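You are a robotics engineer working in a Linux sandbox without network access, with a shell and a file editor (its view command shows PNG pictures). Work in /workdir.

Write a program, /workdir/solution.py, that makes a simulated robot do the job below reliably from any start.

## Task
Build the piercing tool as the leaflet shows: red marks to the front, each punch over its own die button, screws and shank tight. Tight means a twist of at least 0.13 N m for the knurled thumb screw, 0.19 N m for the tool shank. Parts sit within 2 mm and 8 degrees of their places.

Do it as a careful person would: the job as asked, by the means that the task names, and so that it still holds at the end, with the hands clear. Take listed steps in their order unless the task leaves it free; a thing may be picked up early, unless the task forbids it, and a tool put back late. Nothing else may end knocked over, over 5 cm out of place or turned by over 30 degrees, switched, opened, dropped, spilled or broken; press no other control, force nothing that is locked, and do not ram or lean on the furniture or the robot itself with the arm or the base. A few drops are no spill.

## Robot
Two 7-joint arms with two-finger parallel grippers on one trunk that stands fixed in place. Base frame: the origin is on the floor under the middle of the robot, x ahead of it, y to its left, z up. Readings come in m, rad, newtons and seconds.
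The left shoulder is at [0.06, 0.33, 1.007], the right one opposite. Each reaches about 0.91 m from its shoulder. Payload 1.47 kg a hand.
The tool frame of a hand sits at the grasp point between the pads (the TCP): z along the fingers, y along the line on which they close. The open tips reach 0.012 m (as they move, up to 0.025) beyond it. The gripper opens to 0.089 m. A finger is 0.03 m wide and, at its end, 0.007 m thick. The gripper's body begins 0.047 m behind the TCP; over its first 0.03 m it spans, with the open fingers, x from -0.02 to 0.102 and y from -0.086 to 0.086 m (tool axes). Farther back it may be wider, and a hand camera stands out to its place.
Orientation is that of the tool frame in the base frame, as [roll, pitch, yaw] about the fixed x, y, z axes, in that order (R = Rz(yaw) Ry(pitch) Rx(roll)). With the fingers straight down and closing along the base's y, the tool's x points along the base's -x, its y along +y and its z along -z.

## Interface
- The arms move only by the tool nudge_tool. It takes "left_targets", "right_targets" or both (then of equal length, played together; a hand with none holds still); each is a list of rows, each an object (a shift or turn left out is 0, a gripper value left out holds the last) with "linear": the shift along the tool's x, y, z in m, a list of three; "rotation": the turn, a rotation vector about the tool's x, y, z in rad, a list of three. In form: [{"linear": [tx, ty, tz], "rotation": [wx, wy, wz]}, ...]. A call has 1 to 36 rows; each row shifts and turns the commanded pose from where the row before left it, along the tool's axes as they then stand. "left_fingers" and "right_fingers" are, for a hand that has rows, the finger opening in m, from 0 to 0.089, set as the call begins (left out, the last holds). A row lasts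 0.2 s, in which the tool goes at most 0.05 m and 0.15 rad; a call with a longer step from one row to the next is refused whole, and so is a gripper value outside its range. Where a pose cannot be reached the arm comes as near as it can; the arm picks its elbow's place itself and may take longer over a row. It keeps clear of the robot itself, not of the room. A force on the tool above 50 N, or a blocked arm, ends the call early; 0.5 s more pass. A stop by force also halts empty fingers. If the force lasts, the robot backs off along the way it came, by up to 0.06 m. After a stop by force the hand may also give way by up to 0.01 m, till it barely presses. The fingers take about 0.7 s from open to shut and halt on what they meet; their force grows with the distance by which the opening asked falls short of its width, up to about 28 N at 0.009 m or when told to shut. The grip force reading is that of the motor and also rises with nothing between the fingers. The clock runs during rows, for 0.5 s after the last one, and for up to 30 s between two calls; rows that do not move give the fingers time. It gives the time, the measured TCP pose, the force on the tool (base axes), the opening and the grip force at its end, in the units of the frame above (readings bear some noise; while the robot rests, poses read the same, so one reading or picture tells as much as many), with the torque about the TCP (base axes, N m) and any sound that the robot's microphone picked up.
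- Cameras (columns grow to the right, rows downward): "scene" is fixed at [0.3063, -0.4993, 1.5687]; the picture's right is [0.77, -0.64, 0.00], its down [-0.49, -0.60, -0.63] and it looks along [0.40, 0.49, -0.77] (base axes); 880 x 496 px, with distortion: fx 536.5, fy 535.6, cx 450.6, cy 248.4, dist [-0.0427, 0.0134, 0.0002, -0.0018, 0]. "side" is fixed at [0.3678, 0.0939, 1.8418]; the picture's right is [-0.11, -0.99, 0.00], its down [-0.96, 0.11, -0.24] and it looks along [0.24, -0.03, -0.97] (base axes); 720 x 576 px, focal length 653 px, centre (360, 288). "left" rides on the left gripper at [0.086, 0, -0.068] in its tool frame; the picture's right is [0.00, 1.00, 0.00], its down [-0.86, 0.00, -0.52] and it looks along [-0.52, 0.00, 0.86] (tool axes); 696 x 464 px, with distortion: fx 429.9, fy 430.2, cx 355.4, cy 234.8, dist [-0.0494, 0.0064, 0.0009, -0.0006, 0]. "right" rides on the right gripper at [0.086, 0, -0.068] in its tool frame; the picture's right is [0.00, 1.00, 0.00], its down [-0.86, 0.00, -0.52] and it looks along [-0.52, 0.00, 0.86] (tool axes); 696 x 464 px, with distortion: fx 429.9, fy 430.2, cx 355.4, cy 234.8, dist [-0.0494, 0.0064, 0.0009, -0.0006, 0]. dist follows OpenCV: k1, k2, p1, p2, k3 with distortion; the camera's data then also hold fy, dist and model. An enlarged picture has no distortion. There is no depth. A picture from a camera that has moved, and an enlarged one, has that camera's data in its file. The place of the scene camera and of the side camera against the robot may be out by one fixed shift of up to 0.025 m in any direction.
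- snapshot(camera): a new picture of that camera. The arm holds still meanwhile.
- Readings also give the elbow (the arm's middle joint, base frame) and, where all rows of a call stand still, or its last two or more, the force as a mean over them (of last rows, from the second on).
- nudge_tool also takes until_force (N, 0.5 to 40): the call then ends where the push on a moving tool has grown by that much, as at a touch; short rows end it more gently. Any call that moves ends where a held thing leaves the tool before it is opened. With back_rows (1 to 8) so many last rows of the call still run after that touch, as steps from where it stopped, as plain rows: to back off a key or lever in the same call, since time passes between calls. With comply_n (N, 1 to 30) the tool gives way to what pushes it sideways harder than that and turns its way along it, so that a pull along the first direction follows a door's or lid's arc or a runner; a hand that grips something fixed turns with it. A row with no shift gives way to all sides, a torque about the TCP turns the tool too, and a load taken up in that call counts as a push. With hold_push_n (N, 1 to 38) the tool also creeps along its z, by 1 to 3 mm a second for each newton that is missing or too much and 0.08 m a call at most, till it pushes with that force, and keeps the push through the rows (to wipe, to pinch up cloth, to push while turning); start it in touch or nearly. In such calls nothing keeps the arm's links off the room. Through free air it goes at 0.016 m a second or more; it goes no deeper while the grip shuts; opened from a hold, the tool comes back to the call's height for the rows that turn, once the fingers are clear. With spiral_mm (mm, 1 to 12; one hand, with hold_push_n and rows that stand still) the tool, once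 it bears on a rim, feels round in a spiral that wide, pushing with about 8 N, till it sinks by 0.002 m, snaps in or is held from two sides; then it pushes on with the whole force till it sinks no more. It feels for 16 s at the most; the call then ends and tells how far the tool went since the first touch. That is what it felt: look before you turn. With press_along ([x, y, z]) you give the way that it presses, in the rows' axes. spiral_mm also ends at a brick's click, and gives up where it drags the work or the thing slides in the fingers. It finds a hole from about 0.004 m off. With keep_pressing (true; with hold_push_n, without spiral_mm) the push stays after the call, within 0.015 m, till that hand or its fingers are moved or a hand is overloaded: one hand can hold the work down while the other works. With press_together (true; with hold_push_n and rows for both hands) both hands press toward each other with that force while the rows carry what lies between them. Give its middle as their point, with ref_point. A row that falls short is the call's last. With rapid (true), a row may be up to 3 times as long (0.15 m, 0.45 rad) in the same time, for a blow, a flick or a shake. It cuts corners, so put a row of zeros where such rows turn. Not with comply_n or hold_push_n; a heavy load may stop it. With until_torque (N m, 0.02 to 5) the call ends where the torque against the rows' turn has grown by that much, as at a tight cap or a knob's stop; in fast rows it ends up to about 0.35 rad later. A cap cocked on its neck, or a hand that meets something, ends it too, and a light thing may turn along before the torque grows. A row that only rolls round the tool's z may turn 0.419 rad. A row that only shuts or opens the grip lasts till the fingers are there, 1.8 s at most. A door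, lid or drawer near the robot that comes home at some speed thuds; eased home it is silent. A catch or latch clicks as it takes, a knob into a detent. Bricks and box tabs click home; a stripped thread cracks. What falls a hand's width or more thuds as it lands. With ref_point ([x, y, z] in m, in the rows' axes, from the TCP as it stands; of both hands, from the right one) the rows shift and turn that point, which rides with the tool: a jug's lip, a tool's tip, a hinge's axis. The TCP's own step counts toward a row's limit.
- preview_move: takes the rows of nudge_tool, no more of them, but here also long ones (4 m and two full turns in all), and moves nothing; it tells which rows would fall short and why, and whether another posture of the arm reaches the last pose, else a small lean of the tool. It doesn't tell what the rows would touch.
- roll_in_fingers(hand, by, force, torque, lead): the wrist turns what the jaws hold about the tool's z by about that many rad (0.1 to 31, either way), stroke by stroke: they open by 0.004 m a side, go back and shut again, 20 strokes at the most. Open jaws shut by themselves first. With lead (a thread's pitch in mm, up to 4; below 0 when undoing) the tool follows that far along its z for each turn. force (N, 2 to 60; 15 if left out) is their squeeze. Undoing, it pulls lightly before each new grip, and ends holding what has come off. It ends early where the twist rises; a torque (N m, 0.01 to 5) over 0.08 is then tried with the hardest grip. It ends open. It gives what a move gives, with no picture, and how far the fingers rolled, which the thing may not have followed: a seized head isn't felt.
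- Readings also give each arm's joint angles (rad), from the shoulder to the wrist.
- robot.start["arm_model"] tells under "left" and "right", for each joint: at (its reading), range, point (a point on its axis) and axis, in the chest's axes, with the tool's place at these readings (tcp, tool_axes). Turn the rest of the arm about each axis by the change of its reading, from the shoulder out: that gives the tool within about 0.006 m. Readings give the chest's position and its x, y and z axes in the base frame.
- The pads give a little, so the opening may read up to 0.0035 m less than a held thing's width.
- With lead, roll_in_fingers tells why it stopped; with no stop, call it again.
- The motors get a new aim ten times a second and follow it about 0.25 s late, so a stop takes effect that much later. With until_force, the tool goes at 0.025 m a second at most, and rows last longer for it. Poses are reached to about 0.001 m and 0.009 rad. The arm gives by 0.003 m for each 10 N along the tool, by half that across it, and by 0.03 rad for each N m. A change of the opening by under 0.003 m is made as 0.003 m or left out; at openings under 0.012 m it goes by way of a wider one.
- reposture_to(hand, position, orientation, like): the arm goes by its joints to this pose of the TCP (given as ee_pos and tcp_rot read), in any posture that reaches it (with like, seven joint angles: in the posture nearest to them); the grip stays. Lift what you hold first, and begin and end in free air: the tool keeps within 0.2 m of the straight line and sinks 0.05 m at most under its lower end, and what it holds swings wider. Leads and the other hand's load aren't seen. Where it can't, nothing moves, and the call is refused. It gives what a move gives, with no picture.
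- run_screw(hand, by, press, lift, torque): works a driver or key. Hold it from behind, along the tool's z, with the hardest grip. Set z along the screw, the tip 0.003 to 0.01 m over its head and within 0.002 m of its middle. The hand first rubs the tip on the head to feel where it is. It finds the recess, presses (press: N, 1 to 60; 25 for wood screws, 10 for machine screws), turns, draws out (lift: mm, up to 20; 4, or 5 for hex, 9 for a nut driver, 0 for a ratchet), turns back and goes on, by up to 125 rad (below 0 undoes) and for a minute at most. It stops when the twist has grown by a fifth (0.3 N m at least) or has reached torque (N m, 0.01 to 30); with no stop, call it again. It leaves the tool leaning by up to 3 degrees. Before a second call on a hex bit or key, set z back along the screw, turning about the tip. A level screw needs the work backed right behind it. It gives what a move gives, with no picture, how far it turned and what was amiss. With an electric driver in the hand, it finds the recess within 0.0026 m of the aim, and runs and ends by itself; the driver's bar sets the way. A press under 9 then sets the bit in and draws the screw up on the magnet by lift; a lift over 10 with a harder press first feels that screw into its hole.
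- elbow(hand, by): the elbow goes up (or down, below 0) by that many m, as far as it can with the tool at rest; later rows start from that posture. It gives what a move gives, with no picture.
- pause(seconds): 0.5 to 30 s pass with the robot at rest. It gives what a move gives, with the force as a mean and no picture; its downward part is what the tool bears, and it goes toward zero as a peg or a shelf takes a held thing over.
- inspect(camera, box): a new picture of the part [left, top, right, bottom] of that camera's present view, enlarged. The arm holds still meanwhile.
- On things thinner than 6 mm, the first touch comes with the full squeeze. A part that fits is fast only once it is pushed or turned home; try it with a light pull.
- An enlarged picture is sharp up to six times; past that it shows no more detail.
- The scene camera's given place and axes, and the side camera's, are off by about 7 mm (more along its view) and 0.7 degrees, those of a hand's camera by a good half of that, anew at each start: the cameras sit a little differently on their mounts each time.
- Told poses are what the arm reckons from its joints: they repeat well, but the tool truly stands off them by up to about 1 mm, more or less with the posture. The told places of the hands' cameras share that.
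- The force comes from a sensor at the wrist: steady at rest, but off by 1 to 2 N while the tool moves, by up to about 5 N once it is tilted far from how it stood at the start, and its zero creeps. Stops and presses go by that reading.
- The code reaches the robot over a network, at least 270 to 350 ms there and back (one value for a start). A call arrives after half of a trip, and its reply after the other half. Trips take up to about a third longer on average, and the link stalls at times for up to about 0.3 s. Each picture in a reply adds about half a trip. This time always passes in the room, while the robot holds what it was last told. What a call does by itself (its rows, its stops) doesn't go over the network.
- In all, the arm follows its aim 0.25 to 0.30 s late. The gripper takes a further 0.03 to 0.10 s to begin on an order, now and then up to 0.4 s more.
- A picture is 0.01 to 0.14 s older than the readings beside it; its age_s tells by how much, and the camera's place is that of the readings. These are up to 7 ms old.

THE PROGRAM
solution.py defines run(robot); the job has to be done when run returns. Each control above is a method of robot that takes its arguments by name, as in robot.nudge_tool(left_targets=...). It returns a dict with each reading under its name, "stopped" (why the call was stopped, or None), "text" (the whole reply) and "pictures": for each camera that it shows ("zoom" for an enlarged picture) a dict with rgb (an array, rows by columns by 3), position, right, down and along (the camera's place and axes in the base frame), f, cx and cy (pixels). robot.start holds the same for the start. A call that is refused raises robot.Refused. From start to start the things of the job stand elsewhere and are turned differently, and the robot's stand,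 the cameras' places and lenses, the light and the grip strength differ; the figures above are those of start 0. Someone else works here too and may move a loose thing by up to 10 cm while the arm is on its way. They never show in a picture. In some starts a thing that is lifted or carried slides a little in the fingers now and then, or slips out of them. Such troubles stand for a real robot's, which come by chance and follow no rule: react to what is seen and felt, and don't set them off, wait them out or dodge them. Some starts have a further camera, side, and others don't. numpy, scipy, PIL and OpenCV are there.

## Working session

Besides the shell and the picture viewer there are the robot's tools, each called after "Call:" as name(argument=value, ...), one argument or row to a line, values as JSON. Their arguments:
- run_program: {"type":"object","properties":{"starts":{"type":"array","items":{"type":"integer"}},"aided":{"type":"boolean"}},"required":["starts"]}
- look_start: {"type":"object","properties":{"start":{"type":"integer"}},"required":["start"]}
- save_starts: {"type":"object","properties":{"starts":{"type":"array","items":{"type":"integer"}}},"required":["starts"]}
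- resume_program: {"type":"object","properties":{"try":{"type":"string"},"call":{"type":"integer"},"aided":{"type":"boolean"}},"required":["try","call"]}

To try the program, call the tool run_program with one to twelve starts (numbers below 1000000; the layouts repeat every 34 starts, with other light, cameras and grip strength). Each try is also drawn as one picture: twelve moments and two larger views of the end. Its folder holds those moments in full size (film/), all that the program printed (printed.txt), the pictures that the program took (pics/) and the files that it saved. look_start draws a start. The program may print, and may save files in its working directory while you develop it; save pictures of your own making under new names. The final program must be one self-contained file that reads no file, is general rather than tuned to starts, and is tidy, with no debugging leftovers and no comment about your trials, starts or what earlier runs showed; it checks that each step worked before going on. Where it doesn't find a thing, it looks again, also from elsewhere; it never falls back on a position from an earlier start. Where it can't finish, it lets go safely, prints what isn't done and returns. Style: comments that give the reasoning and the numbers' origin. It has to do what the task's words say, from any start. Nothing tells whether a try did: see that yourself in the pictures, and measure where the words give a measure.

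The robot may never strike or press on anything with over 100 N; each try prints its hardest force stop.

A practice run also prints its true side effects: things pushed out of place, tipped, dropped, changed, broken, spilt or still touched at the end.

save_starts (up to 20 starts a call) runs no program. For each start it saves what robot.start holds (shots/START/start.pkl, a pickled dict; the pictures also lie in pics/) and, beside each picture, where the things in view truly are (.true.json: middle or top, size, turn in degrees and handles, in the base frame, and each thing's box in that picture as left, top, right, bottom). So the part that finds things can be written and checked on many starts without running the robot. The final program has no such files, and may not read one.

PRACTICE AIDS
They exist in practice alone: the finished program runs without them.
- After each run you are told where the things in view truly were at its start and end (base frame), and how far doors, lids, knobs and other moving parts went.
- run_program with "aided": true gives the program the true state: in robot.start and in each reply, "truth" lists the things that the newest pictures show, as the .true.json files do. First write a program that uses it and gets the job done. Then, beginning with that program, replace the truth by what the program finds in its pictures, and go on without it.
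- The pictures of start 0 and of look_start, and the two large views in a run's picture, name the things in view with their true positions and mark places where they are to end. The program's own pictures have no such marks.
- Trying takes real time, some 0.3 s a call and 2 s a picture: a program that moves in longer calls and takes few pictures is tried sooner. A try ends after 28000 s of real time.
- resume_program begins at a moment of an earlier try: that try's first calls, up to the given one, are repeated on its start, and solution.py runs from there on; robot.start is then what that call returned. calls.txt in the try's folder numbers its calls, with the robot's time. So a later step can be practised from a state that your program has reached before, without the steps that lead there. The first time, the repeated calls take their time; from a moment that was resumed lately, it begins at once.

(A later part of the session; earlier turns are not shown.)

```bash
cd /workdir; ls; ls src dev runs; wc src/*.py
```

```text
dev
pics
runs
shots
solution.py
src
start0
v
dev:
build.sh
common.py
dry.py
e1.py
e2.py
e3.py
e4.py
e5.py
e6.py
e7.py
e8.py
h.py
k1.py
kin0.py
lib0.py
m1.py
m10.py
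m11.py
m12.py
m13.py
m14.py
m15.py
m16.py
m17.py
m18.py
m19.py
m2.py
m20.py
m21.py
m22.py
m23.py
m24.py
m3.py
m4.py
m5.py
m6.py
m7.py
m8.py
m9.py
mont.py
src_027
st.py
state.sh

runs:
002_start0
003_start0
004_start2
005_start0
006_start0
007_start0
008_start0
009_start0
010_start2
011_start2
012_start2
013_start2
014_start2
015_start2
016_start2
017_start2
018_start2
019_start2
020_start2
021_start2
022_start2
023_start2
024_start2
025_start2
026_start2
027_start2
028_start1
028_start3
029_start1

src:
a_geometry.py
b_parts.py
c_vision.py
d_arm.py
e_grips.py
f_scene.py
g_plans.py
h_job.py
   224   1064   8714 src/a_geometry.py
   194   1456  10507 src/b_parts.py
   248   1750  13104 src/c_vision.py
   275   1785  14510 src/d_arm.py
   117    934   6561 src/e_grips.py
   155   1109   8821 src/f_scene.py
   212   1703  13222 src/g_plans.py
   477   3179  26374 src/h_job.py
  1902  12980 101813 total
```

```bash
cd /workdir; cat src/a_*.py src/b_*.py
```

```text
from collections import namedtuple
from contextlib import suppress
from copy import copy
from itertools import compress, product

import cv2
import numpy as np
from scipy import fft, ndimage
from scipy.optimize import least_squares
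from scipy.spatial.transform import Rotation

MM = 0.001
DEG = np.pi / 180
EX, EY, EZ = np.eye(3)


class Trouble(Exception):
    """A step did not work out as planned."""


# ---------------------------------------------------------------- geometry
# A pose is a 4 x 4 matrix; stacks of poses have leading axes.

def turn(vector):
    return Rotation.from_rotvec(vector).as_matrix()


def turn_vector(matrix):
    return Rotation.from_matrix(matrix).as_rotvec()


def pose(place=(0, 0, 0), axes=np.eye(3)):
    place, axes = np.asarray(place, float), np.asarray(axes, float)
    result = np.zeros(np.broadcast_shapes(place.shape[:-1], axes.shape[:-2]) + (4, 4))
    result[..., :3, :3], result[..., :3, 3], result[..., 3, 3] = axes, place, 1
    return result


def at_mm(x=0, y=0, z=0, yaw=0):
    return pose(np.array([x, y, z]) * MM, turn(EZ * yaw))


def inverse(frame):
    axes = np.swapaxes(frame[..., :3, :3], -1, -2)
    return pose(-(axes @ frame[..., :3, 3:])[..., 0], axes)


def carry(frame, points):
    """Points given in a frame, in the coordinates that the frame is given in."""
    return np.asarray(points) @ frame[:3, :3].T + frame[:3, 3]


def shifted(frame, shift):
    result = frame.copy()
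    result[..., :3, 3] += shift
    return result


def turned_about(frame, point, vector):
    axes = turn(vector)
    return pose(point - axes @ point, axes) @ frame


def unit(vectors):
    return vectors / (np.linalg.norm(vectors, axis=-1, keepdims=True) + 1e-12)


def wrap(angle, period=2 * np.pi):
    return (angle + period / 2) % period - period / 2


def yaw_of(frame):
    return np.arctan2(frame[..., 1, 0], frame[..., 0, 0])


def tilt_of(frame):
    return np.arccos(np.clip(frame[..., 2, 2], -1, 1))


def on_floor(frame, height):
    """The level pose under a frame, at that height."""
    return pose([*frame[:2, 3], height], turn(yaw_of(frame) * EZ))


def changed(frame, change):
    """A pose shifted along and turned about its own axes by six numbers."""
    return frame @ pose(change[:3], turn(change[3:]))


def difference(one, other):
    """The six numbers that change one pose into the other."""
    step = inverse(one) @ other
    return np.r_[step[:3, 3], turn_vector(step[:3, :3])]


def spread_in(frame, doubt):
    """Doubts along and about the axes that a frame is given in, as a covariance in its own."""
    back = inverse(frame)
    axes = back[:3, :3]
    adjoint = np.block([[axes, np.cross(back[:3, 3], axes.T).T], [np.zeros((3, 3)), axes]])
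    return adjoint @ np.diag(np.square(doubt)) @ adjoint.T


def spread_about(frame, point, doubt):
    """The same for doubts about a point of the frame's own."""
    return spread_in(shifted(frame, -carry(frame, point)), doubt)


def apart(one, other):
    """Distance and angle between two poses."""
    return np.linalg.norm(difference(one, other).reshape(2, 3), axis=1)


def leaning(azimuth, lean):
    """Tool axes with the fingers down, leaning toward azimuth, the camera on that side."""
    azimuth, lean = np.broadcast_arrays(azimuth, lean)
    out = np.stack([np.cos(azimuth), np.sin(azimuth), 0 * azimuth], -1)
    cos, sin = np.cos(lean)[..., None], np.sin(lean)[..., None]
    x, z = cos * out + sin * EZ, sin * out - cos * EZ
    return np.stack([x, np.cross(z, x), z], -1)


class Solid:
    """A box, or a cylinder about its z, for clearances and lines of sight."""

    def __init__(self, frame, half, round_=False):
        self.frame, self.half, self.round = frame, np.asarray(half, float), round_

    def moved(self, frame):
        return Solid(frame @ self.frame, self.half, self.round)

    def distance(self, points):
        local = np.abs((points - self.frame[:3, 3]) @ self.frame[:3, :3])
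        if self.round:
            local = np.stack([np.hypot(local[..., 0], local[..., 1]), local[..., 2]], -1)
        over = local - (self.half[1:] if self.round else self.half)
        return np.linalg.norm(np.maximum(over, 0), axis=-1) + np.minimum(over.max(-1), 0)

    def cut(self, starts, rays, grow=0.0):
        """At what share of their length rays enter and leave the solid, grown by that much."""
        start = (starts - self.frame[:3, 3]) @ self.frame[:3, :3]
        ray = rays @ self.frame[:3, :3] + 1e-9
        half = self.half + grow
        one, other = (-half - start) / ray, (half - start) / ray
        enter, leave = np.minimum(one, other).max(-1), np.maximum(one, other).min(-1)
        if self.round:
            start, ray = start[..., :2], ray[..., :2]
            square = (ray ** 2).sum(-1)
            middle = -(ray * start).sum(-1) / square
            spread = middle ** 2 - ((start ** 2).sum(-1) - half[0] ** 2) / square
            spread = np.where(spread > 0, np.sqrt(np.abs(spread)), -np.inf)
            enter, leave = np.maximum(enter, middle - spread), np.minimum(leave, middle + spread)
        return enter, leave

    def hides(self, eye, points, grow):
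        enter, leave = self.cut(eye, points - eye, grow)
        return np.maximum(enter, 0) < np.minimum(leave, 1)

    def surface(self, spacing):
        """Points all over the solid's surface."""
        least = 3 if self.round else 2
        lines = [np.linspace(-h, h, max(least, int(np.ceil(2 * h / spacing)) + 1)) for h in self.half]
        grid = np.stack(np.meshgrid(*lines, indexing='ij'), -1).reshape(-1, 3)
        grid = grid[(np.abs(grid) > self.half - 1e-9).any(1)]
        if self.round:
            flat = grid[:, :2]
            flat *= (np.abs(flat).max(1) / (np.linalg.norm(flat, axis=1) + 1e-12))[:, None]
        return carry(self.frame, grid)


def box(x, y, z):
    """A box between pairs of limits in mm."""
    limits = np.array([x, y, z], float) * MM
    return Solid(pose(limits.mean(1)), np.abs(limits[:, 1] - limits[:, 0]) / 2)


def post(diameter, z, x=0, y=0):
    """An upright cylinder; measures in mm."""
    half = np.array([diameter, diameter, z[1] - z[0]]) * MM / 2
    return Solid(at_mm(x, y, (z[0] + z[1]) / 2), half, True)


class Relief:
    """The height of all that stands on the table, on a grid of 1 mm.

    What lies above the relief can be reached, and left again, straight from above.
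    """
    CORNER, SIZE = np.array([0.25, -0.75]), np.array([900, 1500])

    def __init__(self, solids, floor):
        heights = np.full(self.SIZE, floor, np.float32)
        for solid in solids:
            middle = solid.frame[:2, 3] - self.CORNER
            extent = np.abs(solid.frame[:2, :3]) @ solid.half
            low, high = np.clip(np.array([middle - extent, middle + extent]) / MM + [[0], [2]],
                                0, self.SIZE).astype(int)
            cells = np.moveaxis(np.mgrid[low[0]:high[0], low[1]:high[1]], 0, -1)
            enter, leave = solid.cut(np.insert(cells * MM + self.CORNER, 2, 0, -1), EZ)
            patch = heights[low[0]:high[0], low[1]:high[1]]
            np.maximum(patch, np.where(enter < leave, leave, floor), out=patch)
        self.widened = {0: heights}

    def ground(self, x, y):
        """The height at these places of what is broad enough to bear a small part."""
        broad = cv2.morphologyEx(self.widened[0], cv2.MORPH_OPEN, np.ones((21, 21)))
        cells = [((value - start) / MM).astype(np.float32) for value, start in zip((x, y), self.CORNER)]
        return cv2.remap(broad, cells[1], cells[0], cv2.INTER_NEAREST, borderMode=cv2.BORDER_REPLICATE)

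    def rise(self, frames, points, clearance):
        """How far each frame must rise for its points to clear all within so many mm sideways."""
        if clearance not in self.widened:
            # A square and a diamond together widen by a regular octagon.
            square = round(0.41 * clearance)
            heights = cv2.dilate(self.widened[0], np.ones((2 * square + 1,) * 2))
            self.widened[clearance] = cv2.dilate(
                heights, cv2.getStructuringElement(cv2.MORPH_CROSS, (3, 3)), iterations=clearance - square)
        grid = (shifted(frames, -np.r_[self.CORNER, 0]).reshape(-1, 4, 4)[:, :3] / MM).astype(np.float32)
        points = np.insert(points, 3, 1, 1).T.astype(np.float32)
        result = np.zeros(len(grid))
        for first in range(0, len(grid), 100):
            x, y, z = np.swapaxes(grid[first:first + 100] @ points, 0, 1)
            under = cv2.remap(self.widened[clearance], y, x, cv2.INTER_NEAREST, borderMode=cv2.BORDER_REPLICATE)
            result[first:first + 100] = (under - z * MM).max(1)
        return result.reshape(frames.shape[:-2])


# ---------------------------------------------------------------- the parts
# Measures are in mm, taken from enlarged pictures of the parts. In the frame of
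# a part x runs to the right and y to the rear as the leaflet shows it; the
# origin is the middle of its underside (of the top face for the base and the tray).

def circle(diameter, x=0, y=0):
    angles = np.linspace(0, 2 * np.pi, 48, endpoint=False)
    return np.stack([np.cos(angles), np.sin(angles)], 1) * diameter / 2 + [x, y]


def chamfered(length, width, chamfer, x=0):
    a, b, c = length / 2, width / 2, chamfer
    half = np.array([[a, c - b], [a, b - c], [a - c, b], [c - a, b]])
    return np.vstack([half, -half]) + [x, 0]


def flatted(diameter, flat, x=0):
    """A circle with a flat at its front, as the die buttons and their seats have."""
    points = circle(diameter, x)
    points[:, 1] = np.maximum(points[:, 1], -flat)
    return points


def profile(kind, play, x=0):
    """The cutting profile of a punch, widened all round by play."""
    corners, radius = {'round': ([[0, 0]], 5), 'oblong': ([[0, 3], [0, -3]], 3),
                       'square': ([[4, 4], [-4, 4], [-4, -4], [4, -4]], 0.5),
                       'triangular': ([[0, 4.3], [-4.2, -3.2], [4.2, -3.2]], 0.8)}[kind]
    points = (np.array(corners)[:, None] + circle(2 * (radius + play))).reshape(-1, 2)
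    return cv2.convexHull(points.astype(np.float32))[:, 0] + np.array([x, 0.0])


RED, WARM, GREY = range(3)


class Shape:
    """What a thing looks like and the room that it takes.

    loops: (outline, height) of edges seen from above. walls: (outline, low, high) of
    upright walls, which show their two sides and the near half of their lower edge.
    mark: the middle of the red mark. hue: the colour of the face within the first loop.
    """

    def __init__(self, solids, loops, walls=(), mark=None, hue=GREY):
        self.solids, self.walls, self.hue = solids, walls, hue
        self.mark = None if mark is None else (mark + np.outer([-3, 0, 3], EX)) * MM
        points, tangents, index = [], [], []
        for number, (corners, z) in enumerate(list(loops) + [wall[:2] for wall in walls]):
            closed = np.vstack([corners, corners[:1]])
            run = np.r_[0, np.cumsum(np.linalg.norm(np.diff(closed, axis=0), axis=1))]
            # Long outlines are sampled more thinly, so that the holes keep their say.
            count = int(np.clip(run[-1] / 1.5, 24, 130))
            where = (np.arange(count) + 0.5) * run[-1] / count
            on = [np.stack([np.interp(where + ahead, run, closed[:, 0]),
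                            np.interp(where + ahead, run, closed[:, 1]), 0 * where + z], 1)
                  for ahead in (0, -0.3, 0.3)]
            points.append(on[0] * MM)
            tangents.append(unit(on[2] - on[1]))
            index.append(np.full(count, number))
        self.points, self.tangents, self.loop = map(np.concatenate, (points, tangents, index))
        self.under = self.loop >= len(loops)
        rim = self.loop == 0
        self.face = self.points[rim] + 3 * MM * np.cross(EZ, self.tangents[rim])
        self.hull = np.vstack([solid.surface(np.inf) for solid in solids])
        self.skin = np.vstack([solid.surface(8 * MM) for solid in solids])
        self.middle = (self.hull.min(0) + self.hull.max(0)) / 2

    def edges(self, eye):
        """Points, directions and loop numbers of the edges that are turned to the eye."""
        facing = (np.cross(self.tangents, EZ) * (eye - self.points)).sum(1) > 0
        keep = ~self.under | facing | (eye[2] < self.points[:, 2])
        points, tangents, loops = [self.points[keep]], [self.tangents[keep]], [self.loop[keep]]
        for number, (corners, low, high) in enumerate(self.walls):
            sight = (corners - eye[:2] / MM) @ [1, 1j]
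            angles = np.angle(sight / sight.mean())
            if np.ptp(angles) < 2:
                heights = np.arange(low + 0.7, high, 1.4)
                for corner in corners[[angles.argmin(), angles.argmax()]]:
                    points.append((np.r_[corner, 0] + heights[:, None] * EZ) * MM)
                    tangents.append(np.tile(EZ, (len(heights), 1)))
                    loops.append(np.full(len(heights), -1 - number))
        return np.vstack(points), np.vstack(tangents), np.concatenate(loops)


STATIONS = {'round': -43, 'square': -20, 'oblong': 20, 'triangular': 43}
DOWEL_HOLES = [(-31, -19), (49, 19)]
SCREW_HOLES = [(-31, 19), (31, -19)]
PILLARS = [-78, 78]
PILLAR_HEIGHT = 100
BASE_HEIGHT = 22
TRAY_HEIGHT = 24


def plate(length, width, height, chamfer, holes, marked=True, solids=(), loops=(), hue=GREY):
    faces = [(outline, height) for outline in [chamfered(length, width, chamfer)] + holes]
    body = box((-length / 2, length / 2), (-width / 2, width / 2), (0, height))
    return Shape([body, *solids], faces + list(loops),
                 mark=(-47, 2.5 - width / 2, height) if marked else None, hue=hue)


def fixing_holes(dowel=8.7, screw=7):
    return [circle(dowel, *at) for at in DOWEL_HOLES] + [circle(screw, *at) for at in SCREW_HOLES]


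def stand(length, width, rail_x, rail_length):
    """A board with two rails, on which plates wait."""
    rails = [box((x - 4, x + 4), (-rail_length / 2, rail_length / 2), (6, 18)) for x in (-rail_x, rail_x)]
    return Shape([box((-length / 2, length / 2), (-width / 2, width / 2), (0, 6))] + rails,
                 [(chamfered(length, width, 4), 6)]
                 + [(chamfered(8, rail_length, 0.1, x), 18) for x in (-rail_x, rail_x)], hue=WARM)


BASE = Shape(
    [box((-100, 100), (-50, 50), (-BASE_HEIGHT, 0)), box((-122, 122), (-12, 12), (-BASE_HEIGHT, -6))]
    + [post(14, (0, PILLAR_HEIGHT), x) for x in PILLARS],
    [(outline, 0) for outline in [chamfered(200, 100, 8)] + fixing_holes(8.2, 6.7)]
    + [(circle(10.2, x), PILLAR_HEIGHT) for x in PILLARS], mark=(-47, -47.5, 0))
PACKING = plate(116, 56, 6, 2, fixing_holes(8.8, 7.1) + [circle(13.5, x) for x in STATIONS.values()])
DIE = plate(116, 56, 13, 2, fixing_holes() + [flatted(18.7, 7.3, x) for x in STATIONS.values()])
STRIPPER = plate(116, 56, 12, 2, fixing_holes() + [profile(k, 0.75, x) for k, x in STATIONS.items()],
                 hue=WARM)
HOLDER = plate(190, 46, 12, 6,
               [circle(14.5, x) for x in PILLARS] + [profile(k, 0.3, x) for k, x in STATIONS.items()],
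               solids=[post(10, (12, 34))], loops=[(circle(9), 34)])
BACKING = plate(190, 36, 8, 6, [circle(15.3, x) for x in PILLARS] + [circle(11.4)], marked=False)
RACK = stand(116, 336, 39, 326)
STAND = stand(120, 60, 41, 46)

DOWEL = Shape([post(8, (0, 45)), post(6, (45, 47))], [(circle(6), 47), (circle(8), 45)], [(circle(8), 2, 45)])
SCREW = Shape([post(19.3, (36, 52)), post(6, (0, 36))], [(circle(19.3), 52)],
              [(circle(19.3), 36, 52), (circle(6), 1.5, 36)])
SPRING = Shape([post(25.6, (0, 56))], [(circle(25.6), 53.5), (circle(16), 53.5)], [(circle(25.6), 2.5, 53.5)],
               hue=WARM)
SHANK = Shape([post(25, (0, 38.5)), post(21, (38.5, 42))], [(circle(21), 42)], [(circle(25), 0, 38.5)])
BUTTONS = {kind: Shape([post(14, (0, 13)), post(17.4, (0, 13), y=0.3)],
                       [(flatted(17.8, 6.9), 13), (profile(kind, 0.5), 13)], [(flatted(18, 7), 1.3, 13)],
                       hue=WARM if kind == 'square' else GREY)
           for kind in STATIONS}
PUNCHES = {kind: Shape([post(15.9, (44, 51.2)), post(6, (0, 44)), post(14.4, (51.2, 52))],
                       [(circle(14.4), 52), (circle(15.9), 51.2)], [(circle(15.9), 44, 51.2), (profile(kind, 0), 1.5, 44)],
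                       hue=WARM if kind == 'square' else GREY)
           for kind in STATIONS}

# Where the small parts wait on the tray; the long ones stand 18 mm deep in holes.
COLUMNS = [-75, -25, 25, 75]
TRAY_PLACES = {
    **{f'{kind} die button': (x, -110, 0) for kind, x in zip(STATIONS, COLUMNS)},
    **{f'{kind} punch': (x, -50, -18) for kind, x in zip(STATIONS, COLUMNS)},
    'left dowel pin': (-75, 5, -18), 'right dowel pin': (-25, 5, -18),
    'left thumb screw': (25, 5, -18), 'right thumb screw': (75, 5, -18),
    'left die spring': (-75, 65, 0), 'right die spring': (-17, 65, 0), 'tool shank': (40, 65, 0)}
TRAY = Shape([box((-100, 100), (-140, 140), (-TRAY_HEIGHT, 0))], [(chamfered(200, 280, 4), 0)])
# The leaflet is known by its foot; it leans back by 29 degrees.
LEAFLET = Shape([box((-225, 225), (-3, 100), (0, 310)).moved(pose(axes=turn(-29 * DEG * EX)))],
                [(np.array([[-213, 0], [213, 0]]), 0)])
LEAFLET.face = np.linspace([-0.213, 0.008, 0], [0.213, 0.008, 0], 40)


# ---------------------------------------------------------------- the hand
OPEN = 0.089


def tip_reach(gap):
    """How far the fingertips are beyond the TCP: they swing on links of 55 mm."""
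    return (np.sqrt(55 ** 2 - (gap / MM / 2 - 9) ** 2) - 30) * MM


def finger_solids(gap):
    """The fingers and their links in the tool's frame, as the other hand's camera shows them."""
    inner, tip = gap / MM / 2, tip_reach(gap) / MM
    elbow = 59 + 0.38 * (gap / MM - 18) - inner
    pieces = [(15.2, (-0.2, 3), (-42, 0.3)), (16.3, (2, 7), (-42, -1)), (10, (7, 14), (-42, -4)),
              (9, (14, 20), (-45, -22)), (15, (2, 18), (-65, -37)), (8, (14, 32), (-68, -45)),
              (8, (30, elbow), (-90, -55))]
    return [box((-x, x), side * np.add(y, inner), np.add(z, tip)) for x, y, z in pieces for side in (-1, 1)]


# The two edges of each open pad that the hand camera sees against the room, in a
# frame between the pads with y toward the tips.
PADS = Shape([box((-15, 15), (-19, 19), (z, 1.06 * z)) for z in (-44.45, 44.45)],
             [(np.array(edge), z) for z in (-44.45, 44.45) for edge in ([[-15, 2], [-15, 16]], [[-12, 19], [12, 19]])])
PADS_ON_TOOL = pose(EZ * (tip_reach(OPEN) - 19 * MM), turn(EX * np.pi / 2))
# The gripper's body, its plug, the camera and the wrist, whose knuckle may stand to any side.
HAND_BODY = [box((-23, 31), (-53, 53), (-75, -44)), box((-38, 38), (-53, 53), (-150, -75)),
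             box((-59, -30), (-19, 19), (-118, -76)), box((68, 106), (-15, 15), (-110, -60)),
             post(100, (-200, -150)), post(240, (-295, -200))]
BODY_POINTS = np.vstack([solid.surface(22 * MM if solid.round else 11 * MM) for solid in HAND_BODY])


def hand_points(*gaps):
    """Points all over the hand, closer together than the thinnest obstacle, with the fingers at each gap."""
    return np.vstack([BODY_POINTS] + [solid.surface(7 * MM) for gap in gaps for solid in finger_solids(gap)])
```

```bash
cd /workdir; cat src/c_*.py
```

```text
# ---------------------------------------------------------------- vision
# How far a first guess may be off, along (m) and about (rad) the thing's own axes.
FREE = (0.03, 0.03, 0.03, 0.5, 0.5, 0.5)
LEVEL = (0.03, 0.03, 0.03, 1e-4, 1e-4, 0.5)
# Widths of the search for edges (mm), round by round, from a rough and from a good guess.
SEARCH = (3, 3, 2, 2, 1.4, 1, 0.7, 0.5, 0.35, 0.3, 0.3)
REFINE = (1, 0.7, 0.5, 0.35, 0.25, 0.2, 0.2)


class View:
    """One picture with the camera that took it."""

    def __init__(self, picture, tool, mount, gap):
        self.tool, self.mount, self.gap = tool, mount, gap
        self.fingers = [solid.moved(tool) for solid in finger_solids(gap)]
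        self.focal = np.array([picture['f'], picture.get('fy', picture['f'])])
        self.centre = np.array([picture['cx'], picture['cy']]) - 0.5
        self.lens = picture.get('dist', [0] * 5)
        self.rgb = picture['rgb'].astype(np.float32)
        # Edges are judged on a log scale, so that shade and exposure matter little;
        # the offset keeps the grain of dark areas down.
        self.tone = np.log(cv2.GaussianBlur(self.rgb, (0, 0), 0.8) + 25)

    @property
    def camera(self):
        return self.tool @ self.mount

    def project(self, points):
        local = carry(inverse(self.camera), points)
        x, y = np.moveaxis(local[..., :2] / np.maximum(local[..., 2:], 1e-3), -1, 0)
        k1, k2, p1, p2, k3 = self.lens
        r2 = np.minimum(x * x + y * y, 2)
        scale = 1 + r2 * (k1 + r2 * (k2 + r2 * k3))
        bent = np.stack([x * scale + 2 * p1 * x * y + p2 * (r2 + 2 * x * x),
                         y * scale + 2 * p2 * x * y + p1 * (r2 + 2 * y * y)], -1)
        return bent * self.focal + self.centre

    def sees(self, points, hidden_by=()):
        """Which points lie in the picture with nothing known in front of them."""
        pixels, eye = self.project(points), self.camera[:3, 3]
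        seen = ((pixels > 3) & (pixels < np.array(self.rgb.shape[1::-1]) - 4)).all(-1)
        for solid in hidden_by:
            seen &= ~solid.hides(eye, points, -0.2 * MM)
        return seen

    def colours(self, points):
        return sample(self.rgb, self.project(points)[None])[0]


def sample(image, pixels):
    pixels = pixels.astype(np.float32)
    return cv2.remap(image, pixels[..., 0], pixels[..., 1], cv2.INTER_LINEAR,
                     borderMode=cv2.BORDER_REPLICATE)


def measure_edges(view, shape, frame, blur, hidden_by=()):
    """Look to either side of each visible edge point for the picture's edge.

    Returns the points, the directions across the line of sight in which they were
    searched, the distances to the edges found (m), how plain these are (0 to 1) and
    the loops that the points belong to.
    """
    eye = view.camera[:3, 3]
    points, tangents, loops = shape.edges(carry(inverse(frame), eye))
    points, tangents = carry(frame, points), tangents @ frame[:3, :3].T
    seen = view.sees(points, [s.moved(frame) for s in shape.solids] + list(hidden_by))
    points, tangents = points[seen], tangents[seen]
    across = unit(np.cross(tangents, points - eye))
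    if not len(points):
        return points, across, np.zeros(0), np.zeros(0), loops[seen]
    pixel = np.median(np.linalg.norm(points - eye, axis=1)) / view.focal[0]
    blur = max(blur, pixel)
    step = max(0.7 * pixel, blur / 6)
    offsets = np.arange(-np.ceil(3 * blur / step), np.ceil(3 * blur / step) + 1) * step
    borders = np.r_[offsets - step / 2, offsets[-1] + step / 2]
    lines = points[:, None] + borders[:, None] * across[:, None]
    tones = sum(sample(view.tone, view.project(lines + along * tangents[:, None]))
                for along in np.array([-1, 0, 1]) * max(1.5 * pixel, 0.3 * MM)) / 3
    # Change of tone over about the width of a sharp edge.
    change = np.linalg.norm(np.diff(tones, axis=1), axis=2) * max(1, 2.5 * pixel / step)
    # Peaks count, and a faint edge nearly as much as a strong one beside it.
    crest = (change / (ndimage.maximum_filter1d(change, 5, axis=1) + 1e-9)) ** 4
    plain = crest * change ** 2 / (change ** 2 + 0.15 ** 2)
    votes = plain * np.exp(-0.5 * (offsets / blur) ** 2)
    found = (votes ** 2 @ offsets) / ((votes ** 2).sum(1) + 1e-12)
    return points, across, found, votes.max(1), loops[seen]


# support: the share of the edges that were found. spread: the covariance of the pose in its own axes.
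Fit = namedtuple('Fit', 'frame support spread')


def fit(views, shape, frame, blurs, doubt=FREE, hidden_by=()):
    """Move a shape till its edges lie on those of the pictures.

    blurs: the widths of the search (mm), round by round. doubt: how far off the first
    guess may be along and about its own axes, or the covariance of that.
    """
    spread = np.diag(np.square(doubt)) if np.ndim(doubt) == 1 else doubt
    result, prior, state = Fit(frame, 0.0, spread), np.linalg.inv(spread), np.zeros(6)
    for blur in np.asarray(blurs) * MM:
        measured = [measure_edges(view, shape, frame, blur, view.fingers + list(hidden_by)) for view in views]
        points, across, found, plain, _ = map(np.concatenate, zip(*measured))
        if len(found) < 12:
            break
        rows = np.hstack([across @ frame[:3, :3], np.cross(points - frame[:3, 3], across) @ frame[:3, :3]])
        change = np.zeros(6)
        for _ in range(4):
            # Neighbouring points share their errors, so each counts as if it were 2 blurs off.
            weight = plain / (1 + ((found - rows @ change) / (0.5 * blur)) ** 2) / (2 * blur) ** 2
            spread = np.linalg.inv((rows.T * weight) @ rows + prior)
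            change = spread @ ((rows.T * weight) @ found - prior @ state)
        state += change
        frame = changed(frame, change)
        result = Fit(frame, plain.mean(), spread)
    return result


def calibrate(views, base):
    """Find where the camera of these views sits on its tool, in place, and return the base's pose.

    Each view shows the level base from another side, and the open pads at their known
    place. Told poses are off by up to 1 mm and bevels blur the base's size, hence its
    distance, so every sighting is allowed that much for itself.
    """
    mount, sightings = views[0].mount, []
    for view in views:
        bare = copy(view)
        bare.fingers = []
        for shape, guess in ((BASE, base), (PADS, view.tool @ PADS_ON_TOOL)):
            found = fit([view if shape is BASE else bare], shape, guess, SEARCH, (0.01,) * 3 + (0.02,) * 3)
            sight = np.r_[carry(inverse(found.frame), view.camera[:3, 3]), 0, 0, 0] * 0.008
            slack = np.diag(np.square([0.5 * MM] * 3 + [DEG, DEG, 0.1 * DEG if shape is BASE else DEG]))
            if found.support > 0.3:
                weigh = np.linalg.cholesky(np.linalg.inv(found.spread + slack + np.outer(sight, sight))).T
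                sightings.append((view.tool, inverse(view.camera) @ found.frame, shape is BASE, weigh))

    def poses(state):
        return changed(mount, state[:6]), changed(base, np.insert(state[6:], 3, [0, 0]))

    def misses(state):
        camera, place = poses(state)
        return np.concatenate([state[:6] / np.repeat([5 * MM, DEG], 3)] + [
            weigh @ difference(tool @ camera @ seen, place if is_base else tool @ PADS_ON_TOOL)
            for tool, seen, is_base, weigh in sightings])
    mount[:], base = poses(least_squares(misses, np.zeros(10), loss='soft_l1', x_scale=MM).x)
    return base


def likeness(views, shape, frame, hidden_by=(), least=0.3):
    """How well the pictures bear out a shape at a pose, from 0 to 1.

    Every loop counts alike, since the plates differ only in some of their holes. The
    face must have its colour, a marked plate must show red at its mark, and at least
    that share of the edges must be in sight.
    """
    edges, tints = [], {shape.hue: [], RED: []}
    for view in views:
        screens = view.fingers + list(hidden_by)
        edges.append(measure_edges(view, shape, frame, 0.6 * MM, screens)[3:])
        for hue, points in ((shape.hue, shape.face), (RED, shape.mark)):
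            if hue is not None and points is not None:
                points = carry(frame, points)
                tints[hue] += list(hues(view.colours(points))[view.sees(points, screens), hue])
    plain, loops = map(np.concatenate, zip(*edges))
    if len(plain) < max(least * (~shape.under).sum(), 12):
        return 0.0
    numbers, counts = np.unique(loops, return_counts=True)
    score = np.average([plain[loops == number].mean() for number in numbers], weights=np.minimum(counts, 16))
    return score * np.prod([min(1, 0.5 + np.mean(tint)) for tint in tints.values() if tint])


def hues(rgb):
    """How RED, how WARM (brass, brown board) and how GREY colours are; the green table is none of them."""
    red, green, blue = np.moveaxis(np.log(rgb + 10), -1, 0)
    warm = np.clip((red - blue - 0.3) / 0.2, 0, 1)
    return np.stack([np.clip((red - green - 1.2 * np.abs(green - blue) - 0.2) / 0.3, 0, 1), warm,
                     np.clip((0.18 - green + (red + blue) / 2) / 0.1, 0, 1) * (1 - warm)], -1)


class Plan:
    """Pictures redrawn as one map of the table, each spot from its steepest view.

    The map is true for what lies at one height, or that far above a relief.
    """
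    CELL = 2 * MM

    def __init__(self, views, height, relief=None, hidden_by=()):
        x, y = np.meshgrid(np.arange(420, 1080) * MM, np.arange(-560, 640) * MM)
        fine = np.stack([x, y, height + (relief.ground(x, y) if relief else 0 * x)], -1)
        self.points = (fine[::2, ::2] + fine[1::2, 1::2]) / 2
        self.layers = np.zeros(self.points.shape[:2] + (5,), np.float32)
        self.rgb = np.zeros(self.points.shape, np.float32)
        steepest = np.zeros(self.points.shape[:2])
        for view in views:
            # Edges are taken at twice the map's grain, with their direction as a doubled angle.
            pixels = view.project(fine)
            tone = sample(view.tone, pixels)
            slope = cv2.Sobel(tone, -1, 1, 0) / 4 + 1j * cv2.Sobel(tone, -1, 0, 1) / 4
            edge = (slope ** 2).sum(2)
            edge = edge / (np.abs(edge) + 0.15 ** 2)
            layers = cv2.resize(np.dstack([edge.real, edge.imag, sample(view.rgb, pixels)]).astype(np.float32),
                                None, fx=0.5, fy=0.5, interpolation=cv2.INTER_AREA)
            steep = unit(view.camera[:3, 3] - self.points)[..., 2]
            better = steep > steepest
            better[better] = view.sees(self.points[better])
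            better[better] = view.sees(self.points[better], view.fingers + list(hidden_by))
            steepest[better], self.rgb[better] = steep[better], layers[better, 2:]
            self.layers[better] = np.hstack([layers[better, :2], hues(layers[better, 2:])])
        self.seen = steepest > 0
        self.layers[..., 2 + RED] = cv2.dilate(self.layers[..., 2 + RED], np.ones((3, 3)))
        self.layers = cv2.GaussianBlur(self.layers, (0, 0), 0.7)

    def matches(self, shape, yaws, count=5, posture=pose()):
        """The likeliest poses of a shape in some posture, whose outline lies at the map's height."""
        points, tangents, _ = shape.edges(carry(inverse(posture), 100 * EZ))
        points, tangents = carry(posture, points), tangents @ posture[:3, :3].T
        face = carry(posture, shape.face if posture[2, 2] > 0.9 else 0.3 * shape.middle + 0.7 * shape.skin)
        half = int(np.linalg.norm(points[:, :2], axis=1).max() / self.CELL) + 3
        size = [fft.next_fast_len(length + 2 * half, True) for length in self.seen.shape]
        spectrum = fft.rfft2(np.moveaxis(self.layers, 2, 0), size)
        found = []
        for yaw in yaws:
            spin = np.exp(1j * yaw)
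            edge = -(tangents[:, :2] @ [1, 1j] * spin) ** 2
            marks = [(0, points, edge.real), (1, points, edge.imag), (2 + shape.hue, face, 0.3)]
            scores = 0
            for layer, where, weight in marks + [(2 + RED, shape.mark, 0.15)] * (shape.mark is not None):
                cells = -where[:, :2] @ [1, 1j] * spin / self.CELL
                pattern = np.zeros(size, np.float32)
                np.add.at(pattern, (np.rint(cells.imag).astype(int), np.rint(cells.real).astype(int)),
                          weight / len(where))
                scores = scores + spectrum[layer] * fft.rfft2(pattern)
            scores = fft.irfft2(scores, size)[:self.seen.shape[0], :self.seen.shape[1]].copy()
            for _ in range(max(3, count // 3)):
                _, score, _, cell = cv2.minMaxLoc(scores)
                cv2.circle(scores, cell, 8, -1, -1)
                found.append((score, self.points[cell[1], cell[0]], yaw))
        best = []
        for _, place, yaw in sorted(found, key=lambda match: -match[0]):
            frame = pose(place - np.median(points[:, 2]) * EZ, turn(yaw * EZ))
            if all(np.any(apart(frame, other) > (10 * MM, 20 * DEG)) for other in best):
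                best.append(frame)
            if len(best) == count:
                break
        return [frame @ posture for frame in best]
```

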